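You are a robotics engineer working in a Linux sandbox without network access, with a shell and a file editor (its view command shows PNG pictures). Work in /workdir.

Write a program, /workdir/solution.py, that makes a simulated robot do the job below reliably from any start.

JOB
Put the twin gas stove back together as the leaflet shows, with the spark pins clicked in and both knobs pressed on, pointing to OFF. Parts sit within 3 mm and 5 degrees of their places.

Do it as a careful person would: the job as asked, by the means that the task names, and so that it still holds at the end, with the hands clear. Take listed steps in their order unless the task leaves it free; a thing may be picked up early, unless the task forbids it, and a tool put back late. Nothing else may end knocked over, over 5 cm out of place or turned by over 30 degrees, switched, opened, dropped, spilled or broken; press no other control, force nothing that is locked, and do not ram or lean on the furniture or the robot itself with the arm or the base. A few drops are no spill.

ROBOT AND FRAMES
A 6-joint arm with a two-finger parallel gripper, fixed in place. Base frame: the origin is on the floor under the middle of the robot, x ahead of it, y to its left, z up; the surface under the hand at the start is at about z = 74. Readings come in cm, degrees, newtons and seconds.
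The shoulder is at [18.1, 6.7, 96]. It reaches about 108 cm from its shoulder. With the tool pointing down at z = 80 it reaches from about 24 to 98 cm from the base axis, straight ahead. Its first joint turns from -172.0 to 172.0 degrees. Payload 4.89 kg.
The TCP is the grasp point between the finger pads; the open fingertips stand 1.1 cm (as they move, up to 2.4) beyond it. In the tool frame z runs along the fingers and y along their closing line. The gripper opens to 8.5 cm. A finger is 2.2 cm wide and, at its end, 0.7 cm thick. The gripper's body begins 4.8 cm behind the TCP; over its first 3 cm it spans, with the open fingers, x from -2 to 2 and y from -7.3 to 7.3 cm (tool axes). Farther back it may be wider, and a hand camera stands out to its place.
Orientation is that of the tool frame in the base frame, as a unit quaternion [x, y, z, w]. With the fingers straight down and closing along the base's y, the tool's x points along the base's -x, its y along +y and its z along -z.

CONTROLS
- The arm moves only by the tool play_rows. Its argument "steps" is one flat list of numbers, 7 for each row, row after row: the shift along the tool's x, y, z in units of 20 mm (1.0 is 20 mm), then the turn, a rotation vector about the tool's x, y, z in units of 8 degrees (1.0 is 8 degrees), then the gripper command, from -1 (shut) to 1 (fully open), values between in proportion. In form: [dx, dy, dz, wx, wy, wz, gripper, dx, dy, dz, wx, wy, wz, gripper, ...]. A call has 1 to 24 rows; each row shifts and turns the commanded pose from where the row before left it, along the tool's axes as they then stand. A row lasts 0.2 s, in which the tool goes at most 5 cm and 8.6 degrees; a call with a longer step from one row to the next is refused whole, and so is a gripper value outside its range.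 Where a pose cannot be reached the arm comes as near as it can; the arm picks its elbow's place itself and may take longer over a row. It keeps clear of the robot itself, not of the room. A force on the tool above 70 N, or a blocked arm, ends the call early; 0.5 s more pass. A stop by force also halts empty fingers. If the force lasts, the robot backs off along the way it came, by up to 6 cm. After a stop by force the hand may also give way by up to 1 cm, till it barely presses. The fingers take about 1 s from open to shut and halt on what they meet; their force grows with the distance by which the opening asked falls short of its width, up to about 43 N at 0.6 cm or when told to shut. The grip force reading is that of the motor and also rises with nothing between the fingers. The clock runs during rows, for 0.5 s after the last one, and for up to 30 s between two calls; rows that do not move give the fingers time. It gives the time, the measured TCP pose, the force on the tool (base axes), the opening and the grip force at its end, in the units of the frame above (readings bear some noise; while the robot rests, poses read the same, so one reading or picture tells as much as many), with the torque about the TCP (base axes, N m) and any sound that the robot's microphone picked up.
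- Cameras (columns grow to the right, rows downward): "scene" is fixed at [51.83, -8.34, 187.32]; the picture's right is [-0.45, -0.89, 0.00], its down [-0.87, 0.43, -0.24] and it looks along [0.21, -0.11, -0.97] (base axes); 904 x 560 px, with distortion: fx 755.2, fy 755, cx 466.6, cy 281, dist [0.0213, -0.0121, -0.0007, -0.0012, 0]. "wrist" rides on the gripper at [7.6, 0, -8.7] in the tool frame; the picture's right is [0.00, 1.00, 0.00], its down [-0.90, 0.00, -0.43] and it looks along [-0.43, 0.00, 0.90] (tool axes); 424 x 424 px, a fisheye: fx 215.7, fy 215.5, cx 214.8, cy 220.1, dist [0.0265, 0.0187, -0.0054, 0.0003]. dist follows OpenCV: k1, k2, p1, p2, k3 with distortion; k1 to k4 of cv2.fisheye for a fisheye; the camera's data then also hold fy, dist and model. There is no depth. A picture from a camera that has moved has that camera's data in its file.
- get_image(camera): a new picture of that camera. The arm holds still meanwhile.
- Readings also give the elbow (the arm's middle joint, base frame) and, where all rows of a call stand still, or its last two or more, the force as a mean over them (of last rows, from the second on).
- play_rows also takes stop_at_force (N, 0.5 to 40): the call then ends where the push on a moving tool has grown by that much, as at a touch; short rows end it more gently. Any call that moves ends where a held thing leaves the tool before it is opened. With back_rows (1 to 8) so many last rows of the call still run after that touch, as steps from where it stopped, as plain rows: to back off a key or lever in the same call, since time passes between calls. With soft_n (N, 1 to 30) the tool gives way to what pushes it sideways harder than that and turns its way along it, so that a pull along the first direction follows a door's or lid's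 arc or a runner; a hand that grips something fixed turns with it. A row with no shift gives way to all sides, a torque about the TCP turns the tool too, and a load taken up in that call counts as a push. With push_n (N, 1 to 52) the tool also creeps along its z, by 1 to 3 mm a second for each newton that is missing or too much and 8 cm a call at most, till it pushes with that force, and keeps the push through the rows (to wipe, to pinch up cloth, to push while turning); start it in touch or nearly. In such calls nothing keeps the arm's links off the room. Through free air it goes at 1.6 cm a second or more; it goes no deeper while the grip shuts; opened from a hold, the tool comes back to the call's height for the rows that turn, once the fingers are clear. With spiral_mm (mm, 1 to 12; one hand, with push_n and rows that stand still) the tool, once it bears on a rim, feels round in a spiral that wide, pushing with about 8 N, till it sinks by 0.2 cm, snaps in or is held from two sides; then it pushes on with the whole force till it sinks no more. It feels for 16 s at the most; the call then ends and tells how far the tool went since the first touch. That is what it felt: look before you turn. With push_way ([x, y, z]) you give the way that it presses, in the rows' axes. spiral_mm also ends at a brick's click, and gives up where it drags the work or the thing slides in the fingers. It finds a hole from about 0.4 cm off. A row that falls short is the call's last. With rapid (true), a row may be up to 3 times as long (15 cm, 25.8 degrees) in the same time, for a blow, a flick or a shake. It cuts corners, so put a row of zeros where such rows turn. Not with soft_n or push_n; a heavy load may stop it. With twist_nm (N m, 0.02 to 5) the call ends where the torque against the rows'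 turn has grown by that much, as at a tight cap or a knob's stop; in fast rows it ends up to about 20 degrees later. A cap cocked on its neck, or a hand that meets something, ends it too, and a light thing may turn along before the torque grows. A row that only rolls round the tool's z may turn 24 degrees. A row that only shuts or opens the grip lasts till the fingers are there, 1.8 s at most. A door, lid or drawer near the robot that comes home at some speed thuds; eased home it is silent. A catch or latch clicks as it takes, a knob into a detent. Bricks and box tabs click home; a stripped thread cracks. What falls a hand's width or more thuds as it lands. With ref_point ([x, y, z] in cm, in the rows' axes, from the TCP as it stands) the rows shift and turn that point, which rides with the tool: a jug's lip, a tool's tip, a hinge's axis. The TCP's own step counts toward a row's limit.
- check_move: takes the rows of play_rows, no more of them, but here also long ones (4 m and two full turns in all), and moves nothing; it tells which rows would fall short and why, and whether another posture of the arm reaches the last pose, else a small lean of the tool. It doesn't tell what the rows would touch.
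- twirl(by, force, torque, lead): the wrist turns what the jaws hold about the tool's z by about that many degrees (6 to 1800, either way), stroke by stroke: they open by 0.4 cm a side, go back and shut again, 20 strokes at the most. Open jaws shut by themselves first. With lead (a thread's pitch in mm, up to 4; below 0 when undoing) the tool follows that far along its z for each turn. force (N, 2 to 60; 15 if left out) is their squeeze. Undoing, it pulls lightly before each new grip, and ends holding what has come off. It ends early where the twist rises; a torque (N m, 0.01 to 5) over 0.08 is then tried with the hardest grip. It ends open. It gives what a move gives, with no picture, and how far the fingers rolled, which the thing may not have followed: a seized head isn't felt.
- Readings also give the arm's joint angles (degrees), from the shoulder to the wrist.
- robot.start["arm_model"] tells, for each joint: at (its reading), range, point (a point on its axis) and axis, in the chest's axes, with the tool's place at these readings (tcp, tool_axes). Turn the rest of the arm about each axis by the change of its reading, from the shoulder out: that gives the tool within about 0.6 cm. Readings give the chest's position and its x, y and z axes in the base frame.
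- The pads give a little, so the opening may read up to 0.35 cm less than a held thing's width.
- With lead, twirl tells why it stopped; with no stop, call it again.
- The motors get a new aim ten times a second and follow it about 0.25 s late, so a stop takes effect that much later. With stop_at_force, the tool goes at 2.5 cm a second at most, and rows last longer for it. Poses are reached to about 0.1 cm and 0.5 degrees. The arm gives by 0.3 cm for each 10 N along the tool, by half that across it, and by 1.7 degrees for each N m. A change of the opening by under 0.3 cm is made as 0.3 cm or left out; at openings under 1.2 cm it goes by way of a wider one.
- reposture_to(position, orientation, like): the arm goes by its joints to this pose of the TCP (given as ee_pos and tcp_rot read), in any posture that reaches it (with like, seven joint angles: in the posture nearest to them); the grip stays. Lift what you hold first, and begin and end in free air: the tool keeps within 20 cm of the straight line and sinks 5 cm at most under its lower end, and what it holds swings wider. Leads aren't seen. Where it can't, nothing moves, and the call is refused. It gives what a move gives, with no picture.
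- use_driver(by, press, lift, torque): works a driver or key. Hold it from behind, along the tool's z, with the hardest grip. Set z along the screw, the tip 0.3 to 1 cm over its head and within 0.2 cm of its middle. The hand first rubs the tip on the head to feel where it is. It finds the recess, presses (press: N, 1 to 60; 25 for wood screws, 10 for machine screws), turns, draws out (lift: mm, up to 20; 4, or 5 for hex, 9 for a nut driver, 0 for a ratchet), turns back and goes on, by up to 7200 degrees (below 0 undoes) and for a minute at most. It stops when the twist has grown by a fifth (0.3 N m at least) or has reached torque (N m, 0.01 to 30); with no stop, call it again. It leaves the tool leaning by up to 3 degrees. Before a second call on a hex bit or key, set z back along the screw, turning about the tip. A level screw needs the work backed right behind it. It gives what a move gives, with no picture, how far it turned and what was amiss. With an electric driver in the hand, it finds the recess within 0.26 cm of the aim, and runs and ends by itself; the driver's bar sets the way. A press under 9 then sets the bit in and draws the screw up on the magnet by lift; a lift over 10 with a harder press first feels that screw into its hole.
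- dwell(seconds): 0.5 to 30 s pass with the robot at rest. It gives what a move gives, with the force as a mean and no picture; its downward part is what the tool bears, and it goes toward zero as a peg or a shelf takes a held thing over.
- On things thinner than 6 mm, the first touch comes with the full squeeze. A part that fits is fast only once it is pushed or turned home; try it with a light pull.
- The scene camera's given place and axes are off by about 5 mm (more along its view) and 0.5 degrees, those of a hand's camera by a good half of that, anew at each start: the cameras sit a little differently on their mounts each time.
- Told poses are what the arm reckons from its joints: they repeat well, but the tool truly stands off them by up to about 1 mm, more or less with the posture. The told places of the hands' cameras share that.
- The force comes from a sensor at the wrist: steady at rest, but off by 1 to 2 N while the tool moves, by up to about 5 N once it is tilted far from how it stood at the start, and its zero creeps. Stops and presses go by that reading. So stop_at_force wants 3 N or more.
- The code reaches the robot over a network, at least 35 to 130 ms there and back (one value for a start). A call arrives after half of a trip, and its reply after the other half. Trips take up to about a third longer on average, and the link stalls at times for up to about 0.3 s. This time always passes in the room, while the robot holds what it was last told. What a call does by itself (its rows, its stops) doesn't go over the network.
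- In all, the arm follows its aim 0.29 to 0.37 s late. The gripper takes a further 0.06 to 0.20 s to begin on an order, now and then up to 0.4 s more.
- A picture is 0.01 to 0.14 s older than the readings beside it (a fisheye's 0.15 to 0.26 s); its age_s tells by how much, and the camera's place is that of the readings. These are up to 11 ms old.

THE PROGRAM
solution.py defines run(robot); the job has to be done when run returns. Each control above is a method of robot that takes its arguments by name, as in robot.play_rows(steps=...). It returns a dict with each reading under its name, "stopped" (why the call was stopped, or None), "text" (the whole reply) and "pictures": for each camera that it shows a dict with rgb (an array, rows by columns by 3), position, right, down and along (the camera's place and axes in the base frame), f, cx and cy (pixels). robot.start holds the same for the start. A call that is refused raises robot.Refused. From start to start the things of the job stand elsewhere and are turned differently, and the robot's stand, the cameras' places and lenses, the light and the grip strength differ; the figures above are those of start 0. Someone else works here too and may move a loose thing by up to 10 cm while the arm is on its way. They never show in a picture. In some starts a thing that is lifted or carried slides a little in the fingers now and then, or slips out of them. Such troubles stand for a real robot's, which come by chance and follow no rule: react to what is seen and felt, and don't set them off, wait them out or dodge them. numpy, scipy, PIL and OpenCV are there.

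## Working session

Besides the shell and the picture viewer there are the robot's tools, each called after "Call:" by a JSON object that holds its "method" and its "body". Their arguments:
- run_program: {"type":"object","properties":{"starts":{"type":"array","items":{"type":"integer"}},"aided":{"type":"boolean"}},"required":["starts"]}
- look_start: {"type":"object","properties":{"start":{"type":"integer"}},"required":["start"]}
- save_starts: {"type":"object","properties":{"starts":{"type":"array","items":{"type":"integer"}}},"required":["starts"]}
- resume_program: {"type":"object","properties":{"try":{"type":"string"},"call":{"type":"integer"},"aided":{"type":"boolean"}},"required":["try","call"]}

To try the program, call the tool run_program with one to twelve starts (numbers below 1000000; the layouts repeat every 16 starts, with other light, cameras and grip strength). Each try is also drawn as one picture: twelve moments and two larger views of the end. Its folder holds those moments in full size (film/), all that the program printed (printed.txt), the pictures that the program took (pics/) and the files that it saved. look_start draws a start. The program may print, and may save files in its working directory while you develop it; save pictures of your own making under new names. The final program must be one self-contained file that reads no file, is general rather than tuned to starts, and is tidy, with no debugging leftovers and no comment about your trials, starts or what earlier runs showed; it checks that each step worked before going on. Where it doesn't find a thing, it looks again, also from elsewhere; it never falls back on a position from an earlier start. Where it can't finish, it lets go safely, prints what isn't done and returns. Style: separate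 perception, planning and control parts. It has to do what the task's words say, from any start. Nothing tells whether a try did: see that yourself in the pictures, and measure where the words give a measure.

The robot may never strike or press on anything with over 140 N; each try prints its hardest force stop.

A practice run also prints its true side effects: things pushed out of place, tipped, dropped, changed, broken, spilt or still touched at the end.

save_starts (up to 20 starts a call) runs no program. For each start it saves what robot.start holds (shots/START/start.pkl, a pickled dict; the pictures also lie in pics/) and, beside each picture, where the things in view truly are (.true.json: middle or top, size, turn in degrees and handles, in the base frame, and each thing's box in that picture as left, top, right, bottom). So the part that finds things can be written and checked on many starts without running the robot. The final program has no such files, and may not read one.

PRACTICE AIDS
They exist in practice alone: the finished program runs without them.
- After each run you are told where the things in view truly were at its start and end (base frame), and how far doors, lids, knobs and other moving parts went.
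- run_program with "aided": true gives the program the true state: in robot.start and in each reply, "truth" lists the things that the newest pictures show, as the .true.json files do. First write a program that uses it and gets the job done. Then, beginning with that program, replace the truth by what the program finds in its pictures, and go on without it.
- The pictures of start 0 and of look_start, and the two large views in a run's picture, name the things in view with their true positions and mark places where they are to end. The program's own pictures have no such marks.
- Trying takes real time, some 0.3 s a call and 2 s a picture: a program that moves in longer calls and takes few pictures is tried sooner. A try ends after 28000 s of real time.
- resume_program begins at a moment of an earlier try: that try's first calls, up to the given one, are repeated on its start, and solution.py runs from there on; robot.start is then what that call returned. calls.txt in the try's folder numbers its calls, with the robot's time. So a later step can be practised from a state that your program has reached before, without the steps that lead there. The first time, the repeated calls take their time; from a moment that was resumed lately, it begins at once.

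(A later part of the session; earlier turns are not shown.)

```bash
cd /workdir; cat src/f_plan.py src/g_control.py
```

```text
# ======================================================================================
# Planning: reach, clearance, looks, routes and grasps
# ======================================================================================

BACK_OFF = 7.0          # how far from a grasp the hand starts towards it
HOVER = 4.5             # how high above its seat a part is brought
RELEASE_PLAY = 1.1      # how much wider than a part the fingers open to leave it

Posture = collections.namedtuple("Posture", "outward swing roll spare balls")
Grasp = collections.namedtuple("Grasp", "hold pinch opening")      # `hold` is the tool's pose in the part's frame
Plan = collections.namedtuple("Plan", "grasp goal")                # `goal` is the part's pose where it is let go


class Kinematics:
    """The arm in the posture that it starts in: elbow up, wrist above the tool."""

    def __init__(self, start):
        model = start["arm_model"]
        chest = Pose(start["chest position"], np.array(start["chest axes"]).T)
        point, axis, tcp = chest(model["point"]), np.array(model["axis"]) @ chest.R.T, chest(model["tcp"])
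        self.shoulder = point[0]
        self.upper_arm, self.forearm = (np.linalg.norm(np.cross(point[i] - point[j], axis[1])) for i, j in ((3, 1), (4, 3)))
        self.offset = (point[5] - point[0]) @ axis[1]
        self.wrist_step, self.tool_length = (point[5] - tcp) @ axis[5], (tcp - point[5]) @ axis[6]

    def posture(self, pose):
        """How the arm stands with the tool at this pose; `balls` (centre, radius) cover wrist and forearm."""
        wrist = pose.p - self.tool_length * pose.axis
        flat = (wrist - self.shoulder)[:2]
        swing = heading(flat) - np.degrees(np.arcsin(min(self.offset / np.linalg.norm(flat), 1)))
        outward, left = turn(Z, swing)[:, :2].T
        back = unit(np.cross(left, pose.axis))
        roll = np.degrees(np.arctan2(np.cross(back, pose.R[:, 0]) @ pose.axis, back @ pose.R[:, 0]))
        knuckle = wrist + self.wrist_step * back
        forearm_end = knuckle - self.offset * left
        span = np.linalg.norm(forearm_end - self.shoulder)
        along = unit(forearm_end - self.shoulder)
        to_elbow = (span ** 2 + self.upper_arm ** 2 - self.forearm ** 2) / (2 * span)
        elbow = self.shoulder + to_elbow * along + np.sqrt(max(self.upper_arm ** 2 - to_elbow ** 2, 0)) * np.cross(along, left)
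        balls = [(*wrist, 6), (*knuckle, 6), (*(knuckle + forearm_end) / 2, 5.5)]
        balls += [(*(forearm_end + share * (elbow - forearm_end)), 6.5) for share in (0, 0.2, 0.4, 0.6)]
        return Posture(outward, swing, roll, min(self.upper_arm + self.forearm - span, span - 22), np.array(balls))

    def reaches(self, pose):
        posture = self.posture(pose)
        return posture.spare > 0.7 and abs(posture.roll) < 170

    def drawn_in(self, pose):
        """The pose, shifted towards the robot as far as the arm's length demands."""
        for _ in range(40):
            posture = self.posture(pose)
            if posture.spare > 0.7:
                break
            pose = pose.shifted(0.5 * posture.outward * (1 if np.linalg.norm(pose.p[:2]) < 60 else -1))
        return pose

    def between(self, start, end, pace):
        """Even steps along the straight line; the tool rolls the way that its joint allows."""
        a, b = self.posture(start), self.posture(end)
        lean = turn_between(start.axis, end.axis)
        expected = (b.roll - a.roll) - (b.swing - a.swing)
        roll = expected + wrap(heading((lean @ start.R).T @ end.R[:, 0]) - expected)
        count = int(np.ceil(max(np.linalg.norm(end.p - start.p) / pace, np.hypot(roll, angle_of(lean)) / 8, 1e-3)))
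        return [Pose(start.p + share * (end.p - start.p),
                     Pose().towards(Pose(R=lean), share).R @ start.R @ turn(Z, share * roll))
                for share in np.arange(1, count + 1) / count]


@functools.lru_cache(None)
def hand_balls(opening):
    """Points on the gripper and balls round its body and camera, as rows of (centre, radius)."""
    points = np.vstack([np.vstack([piece, Block(piece, 0.45 if piece[:, 2].max() > 0 else 1.2).edges[:, :3]])
                        for piece in gripper_pieces(opening)])
    return np.vstack([np.c_[points, np.zeros(len(points))],
                      [(0, 0, -11.5, 4.5), (0, 0, -17, 4.5), (8.2, 0, -10.2, 2.6), (5, 0, -13, 2.6)]])


def gaps(balls, obstacles, enough=3.0):
    """The least distance from the balls to each obstacle, told up to `enough`."""
    result = []
    for obstacle in obstacles:
        near = balls[np.linalg.norm(balls[:, :3] - obstacle.centre, axis=1) < obstacle.shape.radius + balls[:, 3] + enough]
        gap = (obstacle.shape.distance(obstacle.pose.inv(near[:, :3]), near[:, 3] + enough) - near[:, 3]).min() if len(near) else enough
        result.append(min(gap, enough))
    return np.array(result)


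def backed_off(tool, by=BACK_OFF):
    return tool.shifted(-by * way_down(tool))


@functools.lru_cache(None)
def grasps_of(kind, toppled):
    """All the grasps worth trying on a kind of part, each with what it costs in firmness.

    One that has fallen over may be taken from any side, also by a mere corner of the pads.
    """
    grasps, leans = [], (7, 15, *range(25, 180 if toppled else 70, 10))
    for pinch, flip, lean in itertools.product(kind.pinches, (1, -1), (0, *leans, *np.negative(leans))):
        across = flip * pinch.across
        endwise = abs(across[2]) > 0.9
        if endwise and not toppled:
            continue
        along = turn(across, lean) @ (-Y if endwise else unit(across * across[2] - Z))
        bites = [(0, pinch.reach, 0), (0, 0.45 * pinch.reach, 1)] + [(0.88, 0.22, 2), (-0.88, 0.22, 2)] * toppled
        for (aside, depth, bite_cost), (play, play_cost) in itertools.product(bites, ((2.2, 0), (1.2, 0.1))):
            pads = Pose(pinch.centre, np.array([np.cross(across, along), across, along]).T)
            cost = abs(lean) / (12 if kind.push else 35) + pinch.cost + bite_cost + play_cost
            grasps.append((cost, Grasp(pads @ Pose((aside, 0, depth - fingertip(pinch.width))), pinch,
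                                       min(pinch.width + play, FULL_OPENING))))
    return grasps


def ways_to_sit(kind, seat):
    """The goals for a part that goes to its seat: a function that lists (cost, pose of the part) for a grasp."""
    return lambda grasp: [(0, seat @ Pose(R=turn(Z, yaw))) for yaw in range(0, 360, kind.period or 10)]


def ways_to_lie(part, spot):
    """The goals for a part that is put down at a spot: so that it ends upright, or else with its head to the robot."""
    def goals(grasp):
        tilts = [(tilt / 30, tilt) for tilt in (0, 25, 45, 60, 72) if tilt <= part.kind.rights_from] + [(6, part.pose.tilt)]
        for (cost, tilt), sign, yaw in itertools.product(tilts, (1, -1), range(0, 360, 30)):
            R = turn(Z, yaw) @ turn(grasp.pinch.across * (1, 1, 0), sign * tilt)
            yield cost * (1 + 0.3 * R[:2, 2] @ unit(spot[:2])), Pose(spot - (part.shape.points @ R[2]).min() * Z, R)
    return goals


class Planner:
    def __init__(self, joints, mount):
        self.joints, self.mount = joints, mount
        self.failed = []            # poses of the tool at which a grasp came to nothing

    def balls(self, pose, opening, load=None):
        """What the arm takes up at this pose; a load is a body given in the tool's frame."""
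        hand = hand_balls(round(opening, 1))
        balls = [np.c_[pose(hand[:, :3]), hand[:, 3]], self.joints.posture(pose).balls]
        if load is not None:
            points = (pose @ load.pose)(load.shape.points[::3])
            balls.append(np.c_[points, np.zeros(len(points))])
        return np.vstack(balls)

    def look(self, target, distance, obstacles, side=0.0, pitch=0.0):
        """A pose that shows the target ahead of the open fingers.

        The camera stands `side` degrees round from the robot's side of the tool. `pitch` leans the
        tool's tip towards the camera's side. Far targets are seen with the tool leaning outwards.
        """
        outward = self.joints.posture(Pose(target, turn(Y, 180))).outward
        upright = turn(Z, heading(outward) + side) @ turn(Y, 180 + pitch)
        sight = turn(Y, -8) @ Z
        for extra, lean in itertools.product((0, 3, 6, 10, 15), range(0, 65, 5)):
            R = turn(np.cross(outward, Z), lean) @ upright
            pose = Pose(target - R @ ((distance + extra) * sight + self.mount.p), R)
            if self.joints.reaches(pose) and gaps(self.balls(pose, FULL_OPENING), obstacles).min() > 2:
                return pose
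        return None

    def route(self, start, goal, opening, obstacles, load=None):
        """Waypoints to the goal: up, across above whatever is in the way, and down."""
        for level in np.arange(min(start.p[2], goal.p[2]), 125, 1.0):
            corners = [self.joints.drawn_in(pose.shifted(max(level - pose.p[2], 0) * Z)) for pose in (start, goal)]
            way = [corners[0]] + self.joints.between(*corners, 1.5)
            if all(gaps(self.balls(pose, opening, load), obstacles).min() > 1.4 for pose in way):
                break
        return corners + [goal]

    def awkwardness(self, tool):
        """What speaks against working at this pose of the tool; infinite where the arm cannot."""
        lean = angle_between(tool.axis, -Z)
        if lean > 70 or not (self.joints.reaches(tool) and self.joints.reaches(backed_off(tool))):
            return np.inf
        failures = sum(np.linalg.norm(old.p - tool.p) < 1 and angle_of(old.R.T @ tool.R) < 20 for old in self.failed)
        return lean / 70 + (self.joints.posture(tool).roll / 260) ** 2 + 0.5 * failures

    def crowding(self, tool, openings, obstacles):
        """What the nearness of things to the hand's way down costs; infinite where it would touch."""
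        balls = [self.balls(backed_off(tool, back), openings[0]) for back in (1.5, 4)]
        gap = gaps(np.vstack(balls + [self.balls(tool, opening) for opening in openings]), obstacles, 1.5)
        return np.inf if gap.min() < 0.04 else (0.25 / (gap + 0.15) - 0.25 / 1.65).sum()

    def placing(self, grasp, goals, obstacles):
        """The cost and the pose of the tool that put a part so held to the best of its goals."""
        options = [(cost + self.awkwardness(pose @ grasp.hold), pose @ grasp.hold) for cost, pose in goals(grasp)]
        best = np.inf, None
        for cost, tool in sorted(options, key=first):
            if cost < best[0]:
                cost += self.crowding(tool, (grasp.pinch.width + RELEASE_PLAY, grasp.pinch.width), obstacles)
                best = min(best, (cost, tool), key=first)
        return best

    def plan(self, part, goals, obstacles):
        """The best way to take the part from where it lies to one of the goals, or None."""
        toppled = part.pose.tilt > TOPPLED
        options = [(cost + self.awkwardness(part.pose @ grasp.hold), grasp) for cost, grasp in grasps_of(part.kind, toppled)
                   if not toppled or abs(part.pose.R[2] @ grasp.pinch.across) < 0.2]
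        best, placings = (np.inf, None), {}
        least_pick = least_place = np.inf
        for cost, grasp in sorted(options, key=first):
            if cost == np.inf or cost + 0.7 * (least_pick + least_place) > best[0] < np.inf:
                break
            tool = part.pose @ grasp.hold
            pick = self.crowding(tool, (grasp.opening, grasp.pinch.width), obstacles) \
                + self.crowding(tool, (grasp.opening,), [part])
            if cost + pick < best[0]:
                alike = tuple(np.r_[grasp.hold.R[2] if part.kind.period < 360 else grasp.hold.R.ravel(), grasp.hold.inv.p].round(2))
                if alike not in placings:
                    placings[alike] = self.placing(grasp, goals, obstacles)
                place, tool = placings[alike]
                least_pick, least_place = min(least_pick, pick), min(least_place, place)
                if cost + pick + place < best[0]:
                    best = cost + pick + place, Plan(grasp, tool @ grasp.hold.inv)
        return best[1]

    def plan_aside(self, part, board, obstacles):
        """A way to lay the part out handier on a free spot of the board, or None."""
        width = part.kind.width + 1
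        spots = board(grid((-44 + width, 44 - width), (-16 + width, 16 - width), 2))
        things = [body for body in obstacles if body.shape not in (BOARD_BULK, TABLE_BULK)] + [Body(Shape([PIN_BLOCK]), board)]
        room = np.array([gaps(np.array([[*spot + Z, width]]), things, 9).min() for spot in spots])
        handy = room - 0.1 * np.linalg.norm(spots - part.centre, axis=1) - 0.3 * np.abs(np.hypot(*spots[:, :2].T) - 68)
        for k in np.argsort(-handy)[:12:4]:
            plan = room[k] > 1 and self.plan(part, ways_to_lie(part, spots[k]), obstacles)
            if plan:
                return plan
        return None

    def cross_grasp(self, part, tool, obstacles):
        """The best grasp on a standing part that closes across the way in which the tool now does, or None."""
        options = [(cost + self.awkwardness(part.pose @ grasp.hold) + 6 * abs(part.pose.R @ grasp.pinch.across @ tool.R[:, 1]), grasp)
                   for cost, grasp in grasps_of(part.kind, False)]
        return next((grasp for cost, grasp in sorted(options, key=first)[:100]
                     if cost + self.crowding(part.pose @ grasp.hold, (grasp.opening, 0), obstacles) < np.inf), None)


# ======================================================================================
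# Control
# ======================================================================================


class Trouble(Exception):
    """Something did not go as planned. `place` is where to look into it, if not under the hand."""

    def __init__(self, what, place=None):
        super().__init__(what)
        self.place = place


class Arm:
    """The arm and its gripper. `aim` is the pose last commanded and `pose` the one last read."""

    def __init__(self, robot):
        self.robot, self.joints = robot, Kinematics(robot.start)
        self._read(robot.start)
        self.aim, self.asked_opening, self.sounds = self.pose, min(self.opening, FULL_OPENING), ""
        self.mount = self.pose.inv @ camera_pose(robot.start["pictures"]["wrist"])
        self.told_mount = self.mount.R

    def _read(self, reply):
        self.pose = Pose(reply["ee_pos"], Rotation.from_quat(reply["tcp_rot"]).as_matrix())
        self.opening, self.stopped = reply["opening"], reply["stopped"]
        self.force = np.array(reply.get("mean force", reply["contact_force"]))

    def view_of(self, camera, picture):
        if camera != "wrist":
            return View(picture, Pose(), camera_pose(picture))
        return View(picture, Pose(self.pose.p, camera_pose(picture).R @ self.told_mount.T), self.mount, self.opening)

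    def look(self, camera="wrist"):
        return self.view_of(camera, self.robot.get_image(camera=camera)["pictures"][camera])

    def _play(self, poses, **options):
        """Command one pose a row. Tells whether all rows ran."""
        for row in range(0, len(poses), 24):
            steps = []
            for pose in poses[row:row + 24]:
                twist = self.aim.twist_to(pose)
                steps += [*twist[:3] / 2, *np.degrees(twist[3:]) / 8, 2 * self.asked_opening / FULL_OPENING - 1]
                self.aim = pose
            reply = self.robot.play_rows(steps=[float(value) for value in steps], **options)
            self._read(reply)
            self.sounds += str(reply.get("heard", ""))
            if self.stopped:
                self.aim = self.pose
                return False
        return True

    def move(self, *poses, pace=4.0):
        """Go through the poses in free air and come to rest."""
        for _ in range(2):
            rows = []
            for start, end in zip((self.aim,) + poses, poses):
                rows += self.joints.between(start, end, pace) + [end]
            if not self._play(rows + [poses[-1]]):
                raise Trouble(f"the arm was stopped on its way ({self.stopped})")
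            self.aim, poses = self.pose, poses[-1:]
            if np.linalg.norm(self.pose.p - poses[0].p) < 0.25 and angle_of(self.pose.R.T @ poses[0].R) < 1:
                return
        raise Trouble("the arm did not get to where it was sent")

    def feel_to(self, pose, newtons, pace=0.2, slow=1.5):
        """Go towards the pose, at this pace for the last `slow` cm, until something is met. Tells whether it was."""
        start, way = self.aim.p, unit(pose.p - self.aim.p)
        near = pose.shifted(-way * min(slow, np.linalg.norm(pose.p - start)))
        rows = self.joints.between(self.aim, near, 0.5) + self.joints.between(near, pose, pace) + [pose]
        if self._play(rows, stop_at_force=newtons):
            return False
        self.aim = Pose(start + way * ((self.pose.p - start) @ way), pose.R)
        return True

    def set_opening(self, opening):
        self.asked_opening = min(opening, FULL_OPENING)
        self._play([self.aim])

    def _push_down(self, rows, newtons, **options):
        self._play([self.aim] * rows, push_n=newtons, push_way=[float(value) for value in self.aim.R.T @ -Z], **options)
        self.aim = self.pose

    def feel_for_seat(self, newtons):
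        """Bear down and feel round in a spiral. Tells whether the held part sank in or is held from the sides."""
        self._push_down(10, newtons, spiral_mm=4)
        return any(word in str(self.stopped) for word in ("sank", "snap", "two sides"))

    def press(self, newtons):
        """Push straight down, giving way to the sides, and ease off again."""
        self._push_down(10, newtons, soft_n=2)
        self._push_down(8, 1, soft_n=1)

    def give_way(self):
        self._play([self.aim] * 5, soft_n=1)
        self.aim = self.pose

    @property
    def clicked(self):
        return "snap" in self.sounds or "click" in self.sounds
```

```bash
cd /workdir; cat src/h_job.py; cat dev/dbg.py
```

```text
# ======================================================================================
# The job
# ======================================================================================

ATTEMPTS = 12           # for each line of the leaflet

# Looks as (target in the stove's frame, distance, side, pitch); see Planner.look.
STOVE_LOOKS = [((0, 0, PLATE), 21, 90, 0), ((0, 0, PLATE), 21, 150, 0), ((0, 0, PLATE), 21, -90, 0),
               ((-7, 0, PLATE), 19, -60, -30), ((7, 0, PLATE), 19, 0, -35), ((7, 0, PLATE), 19, 60, -30),
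               ((0, -4, PLATE), 20, 0, 22)]
BOARD_LOOKS = [((32, 2, 0), 25, 0, 0), ((33, -16, 0), 23, 0, 0), ((16, -17, 0), 22, 0, 0), ((0, -17, 0), 22, 0, 0),
               ((-16, -17, 0), 22, 0, 0), ((-33, -16, 0), 23, 0, 0), ((-34, 2, 0), 25, 0, 0), ((-30, -6, 0), 22, -100, -10)]
ROUND_ABOUT = [(23, -80, -20), (23, 0, -25), (23, 80, -20), (23, 0, 15)]      # (distance, side, pitch)

Load = collections.namedtuple("Load", "part grasp")         # `part` tells where it was taken from


class Job:
    def __init__(self, robot):
        self.robot, self.arm = robot, Arm(robot)
        self.planner = Planner(self.arm.joints, self.arm.mount)
        self.steps, self.scene, self.load = leaflet_steps(), None, None
        self.clicked_in = set()     # the steps whose part was heard to click
        self.tries, self.swings = collections.Counter(), itertools.cycle((60, -60, 0))

    # ---- getting about -----------------------------------------------------------------

    def in_the_way(self):
        return self.scene.obstacles() + [Body(PARTS_ROOM, self.scene.board.pose)]

    def go(self, pose):
        load = self.load and Body(self.load.part.shape, self.load.grasp.hold.inv)
        opening = max(self.arm.opening, self.arm.asked_opening)
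        self.arm.move(*self.planner.route(self.arm.aim, pose, opening, self.in_the_way(), load))

    def back_off(self):
        self.arm.move(self.arm.joints.drawn_in(backed_off(self.arm.aim)), pace=1.5)

    def look_at(self, target, angles):
        """Views of a point from those of the (distance, side, pitch) that the arm can take."""
        views, self.arm.asked_opening = [], FULL_OPENING
        for distance, side, pitch in angles:
            pose = self.planner.look(target, distance, self.in_the_way(), side, pitch)
            if pose:
                self.go(pose)
                views.append(self.arm.look())
        return views

    def look_over(self, looks, swing=0):
        return [view for target, distance, side, pitch in looks
                for view in self.look_at(self.scene.stove.pose(target), [(distance, side + swing, pitch)])]

    # ---- finding things ----------------------------------------------------------------

    def find_stove(self):
        """Find the stove and the board, and correct the hand camera's mount on them. Returns the views taken."""
        wide = [self.arm.view_of(camera, picture) for camera, picture in self.robot.start["pictures"].items()]
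        for _, guess in guess_stove(wide):
            self.scene = Scene(guess)
            views = self.look_over([((0, -4, PLATE), 32, 0, 0)])
            self.scene = Scene(guess_stove(wide + views)[0][1])
            if self.scene.fit_stove(views, (8, 6, 4, 3, 2, 1.2)) > 0.35:
                views += self.look_over(STOVE_LOOKS + BOARD_LOOKS)
                if self.scene.fit_stove(views, (5, 3, 2, 1.2, 0.8, 0.7), self.arm.mount) > 0.5:
                    return views
            wide += views[:1]
        raise Trouble("the stove was not found")

    def missing(self):
        wanted = collections.Counter(step.kind for step in self.steps)
        return list((wanted - collections.Counter(part.kind for part in self.scene.parts)).elements())

    def search_near(self, point):
        """Look for the missing parts round a point, however they lie. Returns the views taken."""
        point = np.r_[point[:2], heights_under(np.array([point]), self.scene.bodies())]
        centre = self.scene.board.pose.inv(point)[:2]
        views = self.look_at(point, ROUND_ABOUT)
        for view in views:
            self.scene.review(view)
        self.scene.search(self.missing(), views, centre - 21, centre + 21, tumbled=True)
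        return views

    def search_all_over(self, kind):
        """Look for a part all over the workplace, each time from other sides, and then closer at what might be it."""
        self.scene.search([kind], self.look_over(BOARD_LOOKS + STOVE_LOOKS[::2], next(self.swings)), tumbled=True)
        for hunch in self.scene.hunches[:3]:
            if not self.scene.loose(kind):
                self.search_near(hunch.centre)

    # ---- handling parts ----------------------------------------------------------------

    def reach_for(self, part, grasp):
        """Bring the open fingers round the part, looking on the way whether things still lie where they did."""
        self.arm.asked_opening = FULL_OPENING
        self.go(backed_off(part.pose @ grasp.hold))
        gone = self.scene.review(self.arm.look())
        if gone:
            raise Trouble(f"the {gone[0].kind.name} is not where it was", gone[0].centre)
        tool = part.pose @ grasp.hold
        self.arm.set_opening(grasp.opening)
        self.arm.move(backed_off(tool))
        if self.arm.feel_to(tool, 6, pace=0.3) and np.linalg.norm(self.arm.aim.p - tool.p) > 0.3:
            self.planner.failed.append(tool)
            raise Trouble(f"the fingers met something on their way to the {part.kind.name}")
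        view = self.arm.look()
        if not self.scene.follow(part, view) or np.linalg.norm((part.pose @ grasp.hold).p - tool.p) > 0.5:
            raise Trouble(f"the {part.kind.name} is not between the fingers")
        if part.kind is KNOB and pointer_lead(part, [view]) < -0.1:
            raise Trouble("the knob points the other way")

    def close_on(self, pinch):
        """Shut the fingers. Tells whether they halted at the width expected."""
        self.arm.set_opening(0)
        return abs(self.arm.opening - pinch.width) < min(0.35, pinch.width / 2)

    def pick(self, part, grasp):
        self.reach_for(part, grasp)
        if not self.close_on(grasp.pinch):
            self.planner.failed.append(self.arm.aim)
            self.arm.set_opening(grasp.opening)
            raise Trouble(f"the fingers did not close on the {part.kind.name} as they should")
        off = (part.pose @ grasp.hold).inv(self.arm.pose.p) * (1, 0, 1)
        self.load = Load(part, grasp._replace(hold=grasp.hold @ Pose(off)))
        self.scene.parts.remove(part)
        self.back_off()

    def holding(self):
        return bool(self.load) and self.arm.opening > self.load.grasp.pinch.width / 2

    def lower_to(self, goal):
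        """Carry the held part over its goal and lower it till it touches. Tells how high above the goal it is then."""
        part, grasp = self.load
        self.go((goal @ grasp.hold).shifted(HOVER * Z))
        hold = grasp.hold if part.kind.push or not self.holding() else read_hold(part.kind, grasp, self.arm.look())
        if hold is not grasp.hold and self.arm.joints.reaches(goal @ hold):
            grasp = grasp._replace(hold=hold)
            self.load = Load(part, grasp)
            self.arm.move((goal @ hold).shifted(HOVER * Z))
        tool, self.arm.sounds = goal @ grasp.hold, ""
        if self.holding():
            self.arm.feel_to(tool.shifted(-0.6 * Z), 4, pace=0.15, slow=2.0)
        if not self.holding():
            raise Trouble(f"the {part.kind.name} slipped out of the fingers")
        DEBUG("touch", self.arm.pose.p - tool.p)
        return self.arm.pose.p[2] - tool.p[2]

    def release(self):
        self.arm.set_opening(self.load.grasp.pinch.width + RELEASE_PLAY)
        self.load = None
        self.back_off()

    def put_down(self, goal):
        """Leave the held part at a place that is not its seat, and see how it lies there."""
        self.lower_to(goal)
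        self.release()
        self.search_near(goal.p)

    def push_home(self, kind):
        """Press the held part in, feeling for its hole where it does not click at once."""
        self.arm.press(kind.push)
        if not self.arm.clicked:
            if not self.arm.feel_for_seat(10) and not self.arm.clicked:
                raise Trouble(f"the {kind.name} did not find its hole")
            self.arm.press(kind.push)

    def finish_pin(self, pin):
        """Press a pin on its head if it has not clicked. Then grip it crosswise: the flat pads set it upright.

        Tells whether the fingers felt the pin standing in its socket.
        """
        grasp = self.planner.cross_grasp(pin, self.arm.aim, self.scene.obstacles())
        if not grasp:
            return False
        tool, felt = pin.pose @ grasp.hold, False
        self.go(backed_off(tool))
        if not self.arm.clicked:
            head = Pose(pin.pose((0, 0, pin.shape.points[:, 2].max())) - fingertip(0) * tool.axis, tool.R)
            self.arm.set_opening(0)
            self.arm.move(head.shifted(2.5 * Z))
            if self.arm.feel_to(head, 4):
                self.arm.press(1.5 * PIN.push)
            self.arm.move(backed_off(tool))
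        self.arm.set_opening(grasp.opening)
        if not self.arm.feel_to(tool, 6, pace=0.3):
            felt = self.close_on(grasp.pinch)
            self.arm.give_way()
            self.arm.set_opening(grasp.opening)
        self.back_off()
        return felt

    def confirm(self, step):
        """Look from two sides, and in doubt from more, whether the step's part sits in its seat."""
        seat = self.scene.stove.pose @ step.seat
        self.arm.set_opening(FULL_OPENING)
        side = wrap(heading(-self.arm.pose.R[:, 0]) - heading(self.arm.joints.posture(self.arm.pose).outward))
        views = [self.arm.look()] + self.look_at(seat(step.kind.shape.centre), [(19, side - np.copysign(85, side), -10)])
        if not (self.scene.shows_seated(step, views) or self.scene.shows_seated(step, views + self.look_at(seat.p, ROUND_ABOUT))):
            raise Trouble(f"the {step.kind.name} does not sit right", seat.p)

    # ---- the leaflet's steps -----------------------------------------------------------

    def install(self, step, part, plan):
        self.pick(part, plan.grasp)
        height = self.lower_to(plan.goal)
        if step.kind.push:
            self.push_home(step.kind)
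        elif height > 0.2:
            self.arm.feel_for_seat(8)
        self.release()
        felt_in_place = step.kind is PIN and self.finish_pin(Part(PIN, plan.goal))
        if self.arm.clicked:
            self.clicked_in.add(step)
        elif step.kind.push:
            raise Trouble(f"the {step.kind.name} did not click", plan.goal.p)
        if not felt_in_place:
            self.confirm(step)
        self.scene.seat(step)

    def found_seated(self, step):
        """Whether the step's part turns out to be in its seat already."""
        seat, loose = self.scene.stove.pose @ step.seat, self.scene.loose(step.kind)
        if step.kind.push and step not in self.clicked_in:
            return False
        if not loose:
            return self.scene.shows_seated(step, self.look_at(seat.p, ROUND_ABOUT), strictly=False)
        seated = [part for part in loose if part.sits_in(seat)]
        self.scene.forget(seated)
        return bool(seated)

    def attempt(self, step):
        """One go at a line of the leaflet: fit its part, or else lay the part out so that it can be fitted."""
        kind, seat = step.kind, self.scene.stove.pose @ step.seat
        if not self.scene.loose(kind):
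            self.search_all_over(kind)
        if self.found_seated(step):
            return self.scene.seat(step)
        parts = sorted(self.scene.loose(kind), key=lambda part: np.linalg.norm(part.centre - seat.p))
        for part in parts:
            obstacles, on_seat = self.scene.obstacles(but=part), np.linalg.norm(part.pose.p - seat.p) < 2
            fit_now = (part.pose.tilt < TOPPLED or not kind.rights_from) and not (on_seat and self.tries[step] % 3 == 0)
            plan = fit_now and self.planner.plan(part, ways_to_sit(kind, seat), obstacles)
            if plan:
                return self.install(step, part, plan)
            plan = self.planner.plan_aside(part, self.scene.board.pose, obstacles)
            if plan:
                self.pick(part, plan.grasp)
                self.put_down(plan.goal)
                return on_seat and self.inspect(self.look_at(seat.p, ROUND_ABOUT), seat.p)
        if parts:
            raise Trouble(f"no grasp was found for the {kind.name}", parts[0].centre)
        raise Trouble(f"no loose {kind.name} was found")

    def inspect(self, views, near):
        """Check the uppermost of the parts that lie loosely in their seats near a point; look for those that do not."""
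        astray = [part for part in self.scene.uppermost() if not part.kind.push
                  and np.linalg.norm((part.centre - near)[:2]) < 12 and not self.scene.shows_seated(part.step, views)]
        if astray:
            print("Out of its seat: " + ", ".join(part.step.name for part in astray))
            self.scene.forget(astray)
            self.search_near(astray[0].centre)

    def recover(self, kind, place):
        """Free the hand after a trouble and find out how things lie now."""
        place = self.arm.pose((0, 0, 2)) if place is None else place
        self.back_off()
        if self.holding():
            return self.put_down(self.load.part.pose)
        self.load = None
        self.scene.forget([part for part in self.scene.loose(kind) if np.linalg.norm((part.centre - place)[:2]) < 9])
        self.inspect(self.search_near(place), place)

    def undone(self):
        done = [part.step for part in self.scene.parts] if self.scene else []
        return [step for step in self.steps if step not in done]

    def work_through(self):
        """Do the open steps in the leaflet's order."""
        while self.undone():
            step = self.undone()[0]
            self.tries[step] += 1
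            if self.tries[step] > ATTEMPTS:
                raise Trouble(f"gave up on the {step.name}")
            try:
                self.attempt(step)
            except Trouble as trouble:
                self.get_over(trouble, step)

    def get_over(self, trouble, step):
        """Recover from a trouble, and from those that come up in doing so."""
        for _ in range(4):
            print(f"{step.name}: {trouble}")
            try:
                return self.recover(step.kind, trouble.place)
            except Trouble as further:
                trouble = further
        raise trouble

    def assemble(self):
        views = self.find_stove()
        self.scene.survey(self.missing(), views)
        while self.undone():
            self.work_through()
            for side in SIDES.values():
                burner = self.scene.stove.pose((*burner_at(side), PLATE + 3))
                self.inspect(self.look_at(burner, ROUND_ABOUT[:3]), burner)

    def withdraw(self):
        """Put back what the hand still holds and take it well clear of the work."""
        if self.holding():
            self.lower_to(self.load.part.pose)
            self.release()
        if self.scene:
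            self.look_over([((0, -4, PLATE), 34, 0, 0)])


def run(robot):
    job = Job(robot)
    for stage in (job.assemble, job.withdraw):
        try:
            stage()
        except (Trouble, robot.Refused) as trouble:
            print(f"Stopped: {trouble}.")
    undone = job.undone()
    print("Not done: " + ", ".join(step.name for step in undone) if undone else "The stove is back together.")


# ---------------------------------------------------------------- dev wrapper
import pickle,time,traceback,os
DROPS=[]; ONLY=[]; SEED=0
np.set_printoptions(precision=2, suppress=True, linewidth=200)
_LOG=open('log.txt','w'); _SHOTS=[]; _EV=[]; _S={'n':0,'truth':None,'job':None,'d':{}}
def L(*a): print(f"[{_S['n']:3d} {_S['d'].get('time',0):5.0f}s]",*a,file=_LOG,flush=True)
def _tr(kind,c):
    T=[t for t in (_S['truth'] or []) if t['name']==kind.name]
    if not T: return ''
    t=min(T,key=lambda t:np.linalg.norm(c-t['centre'])); return f" truth-est {_S['job'].scene.stove.pose.R.T@(t['centre']-c)} tilt {t['tilt']} yaw {t['yaw']}"
def PP(P): return (P.p.copy(),P.R.copy())
def DEBUG(tag,*a):
    sc=_S['job'].scene
    if tag=='sight':
        if a[1]>.45: L('  sight',a[0].kind.name,f'{a[1]:.2f}',sc.board.pose.inv(a[0].centre),f'tilt {a[0].pose.tilt:.0f}',_tr(a[0].kind,a[0].centre))
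    elif tag=='review':
        p,s,pose,v=a; d=np.linalg.norm(v.hand.p-p.centre); _EV.append((tag,p.kind.name,s,d,len(_SHOTS)-1,PP(pose)))
        if d<5 or s<.5 or np.linalg.norm(pose.p-p.pose.p)>.2: L('  review',p.kind.name,f'{s:.2f} d {d:.0f} moved',pose.p-p.pose.p,_tr(p.kind,pose(p.shape.centre)))
    elif tag=='hold':
        k,s,g,h,v=a; pv=Pose(g.pinch.centre,g.hold.R); tw=(g.hold.inv@pv).twist_to(h.inv@pv); P=v.hand@h.inv
        _EV.append((tag,k.name,s,len(_SHOTS)-1,PP(g.hold),g.pinch.centre,PP(h)))
        L('  hold',k.name,f'{s:.2f} slid',tw[:3],np.degrees(tw[3:]).round(1),f'tilt {P.tilt:.1f}',_tr(k,P(k.shape.centre)))
    elif tag=='seated':
        p,s,seat,V=a; _EV.append((tag,p.kind.name,s,len(_SHOTS)-1,len(V),PP(seat),PP(p.pose)))
        L('  seated',p.kind.name,len(V),f'{s:.2f} off',seat.inv(p.centre)-p.shape.centre,f'tilt {p.pose.tilt:.1f} yaw {heading(seat.R.T@p.pose.R[:,0]):.1f}','| vs seat',_tr(p.kind,seat(p.shape.centre)))
    elif tag=='gripped':
        j=_S['job']; j.arm.look(); k,g=j.held; _EV.append((tag,k.name,0,len(_SHOTS)-1,PP(g.hold),g.pinch.centre))
    else: L('  '+tag,*a,_S['job'].arm.sounds)
def _inhand(d):
    j=_S['job']
    if not(j and j.load and d.get('truth')): _S['ih']=None; return
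    k,g=j.load.part.kind,j.load.grasp; T=Pose(d['ee_pos'],Rotation.from_quat(d['tcp_rot']).as_matrix()); P=T@g.hold.inv; c=P(k.shape.centre)
    C=[t for t in d['truth'] if t['name']==k.name]
    if not C: return
    t=min(C,key=lambda t:np.linalg.norm(c-t['centre'])); off=T.R.T@(t['centre']-c); now=np.r_[off,(t['tilt']-P.tilt)/20]
    if _S.get('ih') is None or np.abs(now-_S['ih']).max()>.25:
        L('      in hand' if _S.get('ih') is None else '      IN HAND CHANGED',off,'tilt',t['tilt'],f'exp {P.tilt:.0f} dyaw {wrap(t["yaw"]-heading(P.R[:,0])):.0f} w',d['opening']); _S['ih']=now
def _moved(d):
    old=_S.setdefault('all',{}); j=_S['job']
    if not d.get('truth'): return
    _S.setdefault('tl',[]).append((_S['n'],d['time'],d['ee_pos'],d['tcp_rot'],d['opening'],d['truth']))
class _Robot:
    def __init__(s,r): s.r=r; s.start=r.start; s.Refused=r.Refused
    def get_image(s,**k):
        d=s.r.get_image(**k); _S['n']+=1; _S['truth']=d.get('truth'); a=_S['job'].arm
        _inhand({**_S['d'],**d}) if 'ee_pos' in {**_S['d'],**d} else None
        _SHOTS.append(dict(tag=str(_S['n']),pic=d['pictures'][k['camera']],p=a.pose.p,R=a.pose.R,opening=a.opening,truth=d.get('truth'))); return d
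    def play_rows(s,**k):
        j=_S['job']; n=len(k['steps'])//7
        if not j.load: _S['todrop']=None; _S['armed']=False
        elif not _S.get('armed'):
            _S['armed']=True; nm=j.load.part.kind.name; w=[x for x in DROPS if x[0] in nm]
            if w and j.load.part.pose.tilt<TOPPLED and _S.get('step') not in _S.setdefault('dropped',[]) and _S.get('installing'):
                _S['dropped'].append(_S.get('step')); _S['todrop']=int(_RNG.integers(*w[0][1:]))
        if _S.get('todrop') is not None and len(k)==1:
            if _S['todrop']<n:
                r=_S['todrop']; st=np.array(k['steps']).reshape(-1,7)[:r+4]; st[r:,6]=min(2*(j.load.grasp.pinch.width+1.2)/FULL_OPENING-1,1); _S['todrop']=None
                s.r.play_rows(steps=[float(x) for x in st.ravel()]); _S['n']+=1
                d=dict(s.r.play_rows(steps=[0.,0,0,0,0,0,-1])); _S['n']+=1; _S['d']=d; d['stopped']='dev drop'; L('DEV DROP',j.load.part.kind.name,'row',r,'at',np.array(d['ee_pos'])); return d
            _S['todrop']-=n
        d=s.r.play_rows(**k); _S['n']+=1; _S['d']=d; o={a:b for a,b in k.items() if a not in('steps','push_way')}
        _inhand(d); _moved(d)
        if d['stopped'] or d.get('heard') or 'push_n' in o: L('     rows',len(k['steps'])//7,o,'p',np.array(d['ee_pos']),'F',np.array(d['contact_force']),'w',d['opening'],d['gripper_force'],(d['stopped'] or '')[:90],d.get('heard',''))
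        return d
def _wrap(cls,name,show):
    f=getattr(cls,name)
    def g(self,*a,**k):
        t=time.process_time(); r=f(self,*a,**k); m=show(self,a,r)
        if m is not None: L(name,m,f'({time.process_time()-t:.1f}s)')
        return r
    setattr(cls,name,g)
def _g(pl,a,g):
    if not g: return 'NONE'
    goal=g.goal; g=g.grasp
    t=a[0].pose@g.hold; return f"==== {a[0].kind.name} at {_S['job'].scene.board.pose.inv(a[0].centre)} ptilt {a[0].pose.tilt:.0f} lean {180-g.hold.tilt:.0f} depth {((g.hold((0,0,fingertip(g.pinch.width)))-g.pinch.centre)@g.hold.axis):.2f} open {g.opening:.1f} tooltilt {180-t.tilt:.0f} roll {pl.joints.posture(t).roll:.0f} w {g.pinch.width} goal tilt {goal.tilt:.0f} tool {180-(goal@g.hold).tilt:.0f}"
_wrap(Planner,'plan',_g); _wrap(Planner,'cross_grasp',lambda s,a,r:r and f'dot {a[0].pose.R@r.pinch.across@a[1].R[:,1]:.2f} lean {180-r.hold.tilt:.0f}'); _wrap(Scene,'fit_stove',lambda s,a,r:f'{r:.2f} {s.stove.pose.p}'); _wrap(Scene,'search',lambda s,a,r:f'{len(r)} of {len(a[0])}')
_wrap(Scene,'search',lambda s,a,r:_EV.append(('search',[k.name for k in a[0]],len(_SHOTS),len(a[1]),a[2:],[(p.kind.name,*PP(p.pose),p.step and p.step.name) for p in s.parts if p not in r]))) 
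_wrap(Arm,'set_opening',lambda s,a,r:f'{s.opening}' if a[0]==0 else None)
_inst=Job.install
def _install(s,step,*a):
    _S['installing']=True; _S['step']=step
    try: return _inst(s,step,*a)
    finally: _S['installing']=False
Job.install=_install
_wt=Job.work_through
def _work(s):
    if ONLY: s.steps=[st for st in s.steps if any(w in st.name for w in ONLY)]
    while True:
        try: return _wt(s)
        except Trouble as t:
            if not DROPS or 'gave up' not in str(t): raise
            print('SKIP',t); s.steps.remove(s.undone()[0])
Job.work_through=_work
_init=Job.__init__
def _i(s,r):
    global _RNG
    _S['job']=s; _init(s,r); _RNG=np.random.default_rng(int(r.start['pictures']['scene']['rgb'].sum())+SEED)
Job.__init__=_i
_run=run; _print=print
def print(*a,**k):
    _print(*a,**k)
    if 'file' not in k: L('PRINT',*a)
def run(robot):
    try: _run(_Robot(robot))
    except Exception: print(traceback.format_exc())
    j=_S['job']; print(f"calls {_S['n']} pics {len(_SHOTS)} cpu {time.process_time():.0f}")
    pickle.dump(_SHOTS,open('shots.pkl','wb')); pickle.dump(_EV,open('events.pkl','wb')); pickle.dump(_S.get('tl'),open('tl.pkl','wb'))
    pickle.dump((*PP(j.arm.mount),*PP(j.scene.stove.pose),*PP(j.scene.board.pose)),open('cal.pkl','wb'))
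```

```bash
cd /workdir; cat dev/t_re.py dev/t_scene.py dev/t_plan.py dev/lg.sh dev/ed.py; ls runs; ls runs/* | tail -30
```

```text
import sys; sys.path.insert(0,'/workdir/dev')
from t_hold import *
import lib
SC=[]
def _dbg(tag,*a):
    if tag=='sight': SC.append((a[1],a[0]))
lib.DEBUG=_dbg
STEPS={s.name:s for s in leaflet_steps()}
def cases(run):
    S,E,M,ST,BD=load(run); ev=[e for e in E if e[0]=='search']; V0=[shot_view(s,M) for s in S[ev[0][2]-ev[0][3]:ev[0][2]]]
    first_parts=[Part(KINDS[n],Pose(p,R)) for n,p,R,st in ev[1][5] if not st]
    for t in {(t['name'],tuple(t['centre'])) for s in S[:ev[0][2]] for t in s['truth']}:
        if t[0] in KINDS: k=KINDS[t[0]]; first_parts.append(Part(k,Pose(np.array(t[1])-k.shape.centre)))
    for e in ev[1:]:
        sc=Scene(ST); sc.board.pose=BD; sc.parts=[Part(KINDS[n],Pose(p,R),STEPS.get(st)) for n,p,R,st in e[5]]
        sc.first_views,sc.first_parts,sc.accounted_for=V0,first_parts,set(KINDS.values())
        T={}
        for s in S[max(e[2]-e[3]-0,0):e[2]]:
            for t in s['truth']:
                if t['name'] in e[1] and not any(np.linalg.norm(p.centre-t['centre'])<1 and p.kind.name==t['name'] for p in sc.parts): T[tuple(np.round(t['centre'],0))]=t
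        yield e,sc,[shot_view(s,M) for s in S[e[2]-e[3]:e[2]]],list(T.values())
if __name__=='__main__':
  for run in sys.argv[1].split(','):
    seen=collections.Counter()
    for e,sc,V,T in cases(run):
        key=(tuple(e[1]),len(V)>6,len(T)); seen[key]+=1
        if seen[key]>int(sys.argv[2]): continue
        SC.clear(); t0=time.time(); F=sc.search([KINDS[n] for n in e[1]],V,*e[4][:2],tumbled=True); line=''
        for t in T:
            m=[(s,p) for s,p in SC if p.kind.name==t['name'] and np.linalg.norm(p.centre-t['centre'])<1.2]
            c=sc.board.pose.inv(np.array(t['centre'])).round(0); line+=f" {t['name'][-4:]} {c} t{t['tilt']}: "
            if m: s,p=max(m,key=first); line+=f"{s:.2f} e{np.linalg.norm(p.centre-t['centre']):.2f} t{p.pose.tilt:.0f}"+(f" y{wrap(heading(p.pose.R[:,0])-t['yaw']):.0f}" if p.kind.period else '')+' |'
            else: line+='MISSED |'
        fl=[(s,p) for s,p in SC if not any(p.kind.name==t['name'] and np.linalg.norm(p.centre-t['centre'])<2 for t in T) and not any(p.clashes(o) for o in sc.parts if o not in F)]
        if fl: s,p=max(fl,key=first); line+=f' false {s:.2f} {p.kind.name[-4:]} {sc.board.pose.inv(p.centre).round(0)} t{p.pose.tilt:.0f}'
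        print(run[-2:],e[2],len(V),(np.array(e[4][0])+21).round(0) if e[4] else 'all',f'{time.time()-t0:.0f}s',line,flush=True)
from t_cal import *
SC={}
def _dbg(tag,*a):
    if tag=='sight': SC[id(a[0])]=(a[1],a[0])
import lib; lib.DEBUG=_dbg
def load(d):
    V,mount,T=load_run(d); c=pickle.load(open(d+'/cal.pkl','rb')); mount.p,mount.R=c[0],c[1]
    sc=Scene(Pose(c[2],c[3])); sc.board.pose=Pose(c[4]+[0,0,.04],c[5]); return V,T,sc,mount
if __name__=='__main__':
  for d in sorted(glob.glob('runs/01[12]_*'))[int(sys.argv[1])::int(sys.argv[2])]:
    V,T,sc,mount=load(d); t=time.time(); SC.clear()
    F=sc.search([s.kind for s in leaflet_steps()],V); line=''; worst=0
    for p in sorted(F,key=lambda p:p.kind.name):
        near=min(T,key=lambda t:np.linalg.norm(p.centre-t['centre'])); e=np.linalg.norm(p.centre-near['centre']); worst=max(worst,e)
        n=p.kind.name.split(); s=SC[id(p)][0]; y=wrap(heading(p.pose.R[:,0])-near['yaw'],p.kind.period) if p.kind.period else 0
        if near['name']!=p.kind.name or s<.62 or e>.2 or abs(p.pose.tilt-near['tilt'])>2.5 or abs(y)>3:
            line+=f" {n[0][0]}{n[-1][0]}{'' if near['name']==p.kind.name else '!!!'} {s:.2f} e{e:.2f} t{p.pose.tilt:.0f}/{near['tilt']} y{y:.0f} |"
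    false=sorted([(round(s,2),p.kind.name) for s,p in SC.values() if not any(t['name']==p.kind.name and np.linalg.norm(p.centre-t['centre'])<1.5 for t in T)])[-2:]
    print(d[-2:],f'{time.time()-t:.0f}s',len(F),line,'false',[(float(a),b) for a,b in false],flush=True)
    pickle.dump([(p.kind.name,p.pose.p,p.pose.R) for p in F],open(d+'/parts.pkl','wb'))
import sys; sys.path.insert(0,'/workdir/dev')
from t_hold import *
import t_scene
from scipy.spatial.transform import Rotation
start=pickle.load(open('shots/5/start.pkl','rb')); J=Kinematics(start)
for d in sorted(glob.glob('runs/01[12]_*'))[int(sys.argv[1])::int(sys.argv[2])]:
    c=pickle.load(open(d+'/cal.pkl','rb')); sc=Scene(Pose(c[2],c[3])); sc.board.pose=Pose(c[4]+[0,0,.04],c[5]); pl=Planner(J,MOUNT0)
    sc.parts=[Part(KINDS[n],Pose(p,R)) for n,p,R in pickle.load(open(d+'/parts.pkl','rb'))]; line=''; t=time.time()
    for st in leaflet_steps():
        seat=sc.stove.pose@st.seat; p=min(sc.loose(st.kind),key=lambda p:np.linalg.norm(p.centre-seat.p))
        g=pl.plan(p,ways_to_sit(st.kind,seat),sc.obstacles(but=p))
        if not g: line+=f' NONE {st.name} |'
        else:
            a,b=p.pose@g.grasp.hold,g.goal@g.grasp.hold; lean=180-g.grasp.hold.tilt; sp=min(J.posture(a).spare,J.posture(b).spare)
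            if lean>8 or sp<3 or g.grasp.pinch.cost: line+=f" {st.kind.name} lean {lean:.0f} tool {180-a.tilt:.0f}/{180-b.tilt:.0f} spare {sp:.1f} pc {g.grasp.pinch.cost} d {((g.grasp.hold((0,0,fingertip(g.grasp.pinch.width)))-g.grasp.pinch.centre)@g.grasp.hold.axis):.2f}|"
        sc.parts.remove(p); sc.parts.append(Part(st.kind,seat,st))
    print(d[-2:],f'{time.time()-t:.0f}s',line,flush=True)
#!/bin/bash
# concise log: top sightings only
awk '/ sight /{c++; if(c<='${2:-2}')print; next} /rows|set_opening|cross_grasp|search None|in hand|fit_stove/{next} {c=0; print}' $1/log.txt | sed 's/spark //g; s/stove knob/knob/g; s/burner //g; s/  */ /g' | cut -c1-${3:-170} | uniq -f3
class F:
    def __init__(s,p): s.p='/workdir/'+p; s.s=open(s.p).read()
    def rep(s,a,b,n=1):
        assert s.s.count(a)==n,(s.s.count(a),a); s.s=s.s.replace(a,b); s.save(); return s
    def between(s,a,b,new):
        i=s.s.index(a); j=s.s.index(b,i) if b else len(s.s); s.s=s.s[:i]+new+s.s[j:]; s.save(); return s
    def save(s): open(s.p,'w').write(s.s)
002_start5
003_start0
004_start0
005_start0
006_start10
007_start0
008_start8
009_start8
010_start8
011_start16
011_start17
012_start19
012_start20
012_start21
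012_start22
012_start23
012_start25
012_start26
012_start27
012_start28
012_start29
012_start30
012_start31
013_start5
013_start8
014_start32
014_start33
014_start34
014_start35
014_start36
014_start38
015_start36
016_start37
016_start39
016_start41
016_start42
016_start43
016_start44
017_start40
017_start45
017_start46
017_start47
017_start53
017_start55
018_start45
018_start48
018_start49
018_start50
printed.txt
shots.pkl
solution.py
tl.pkl

runs/018_start49:
cal.pkl
calls.txt
events.pkl
film
film.png
log.txt
pics
printed.txt
shots.pkl
solution.py
tl.pkl

runs/018_start50:
cal.pkl
calls.txt
events.pkl
film
film.png
log.txt
pics
printed.txt
shots.pkl
solution.py
tl.pkl
```

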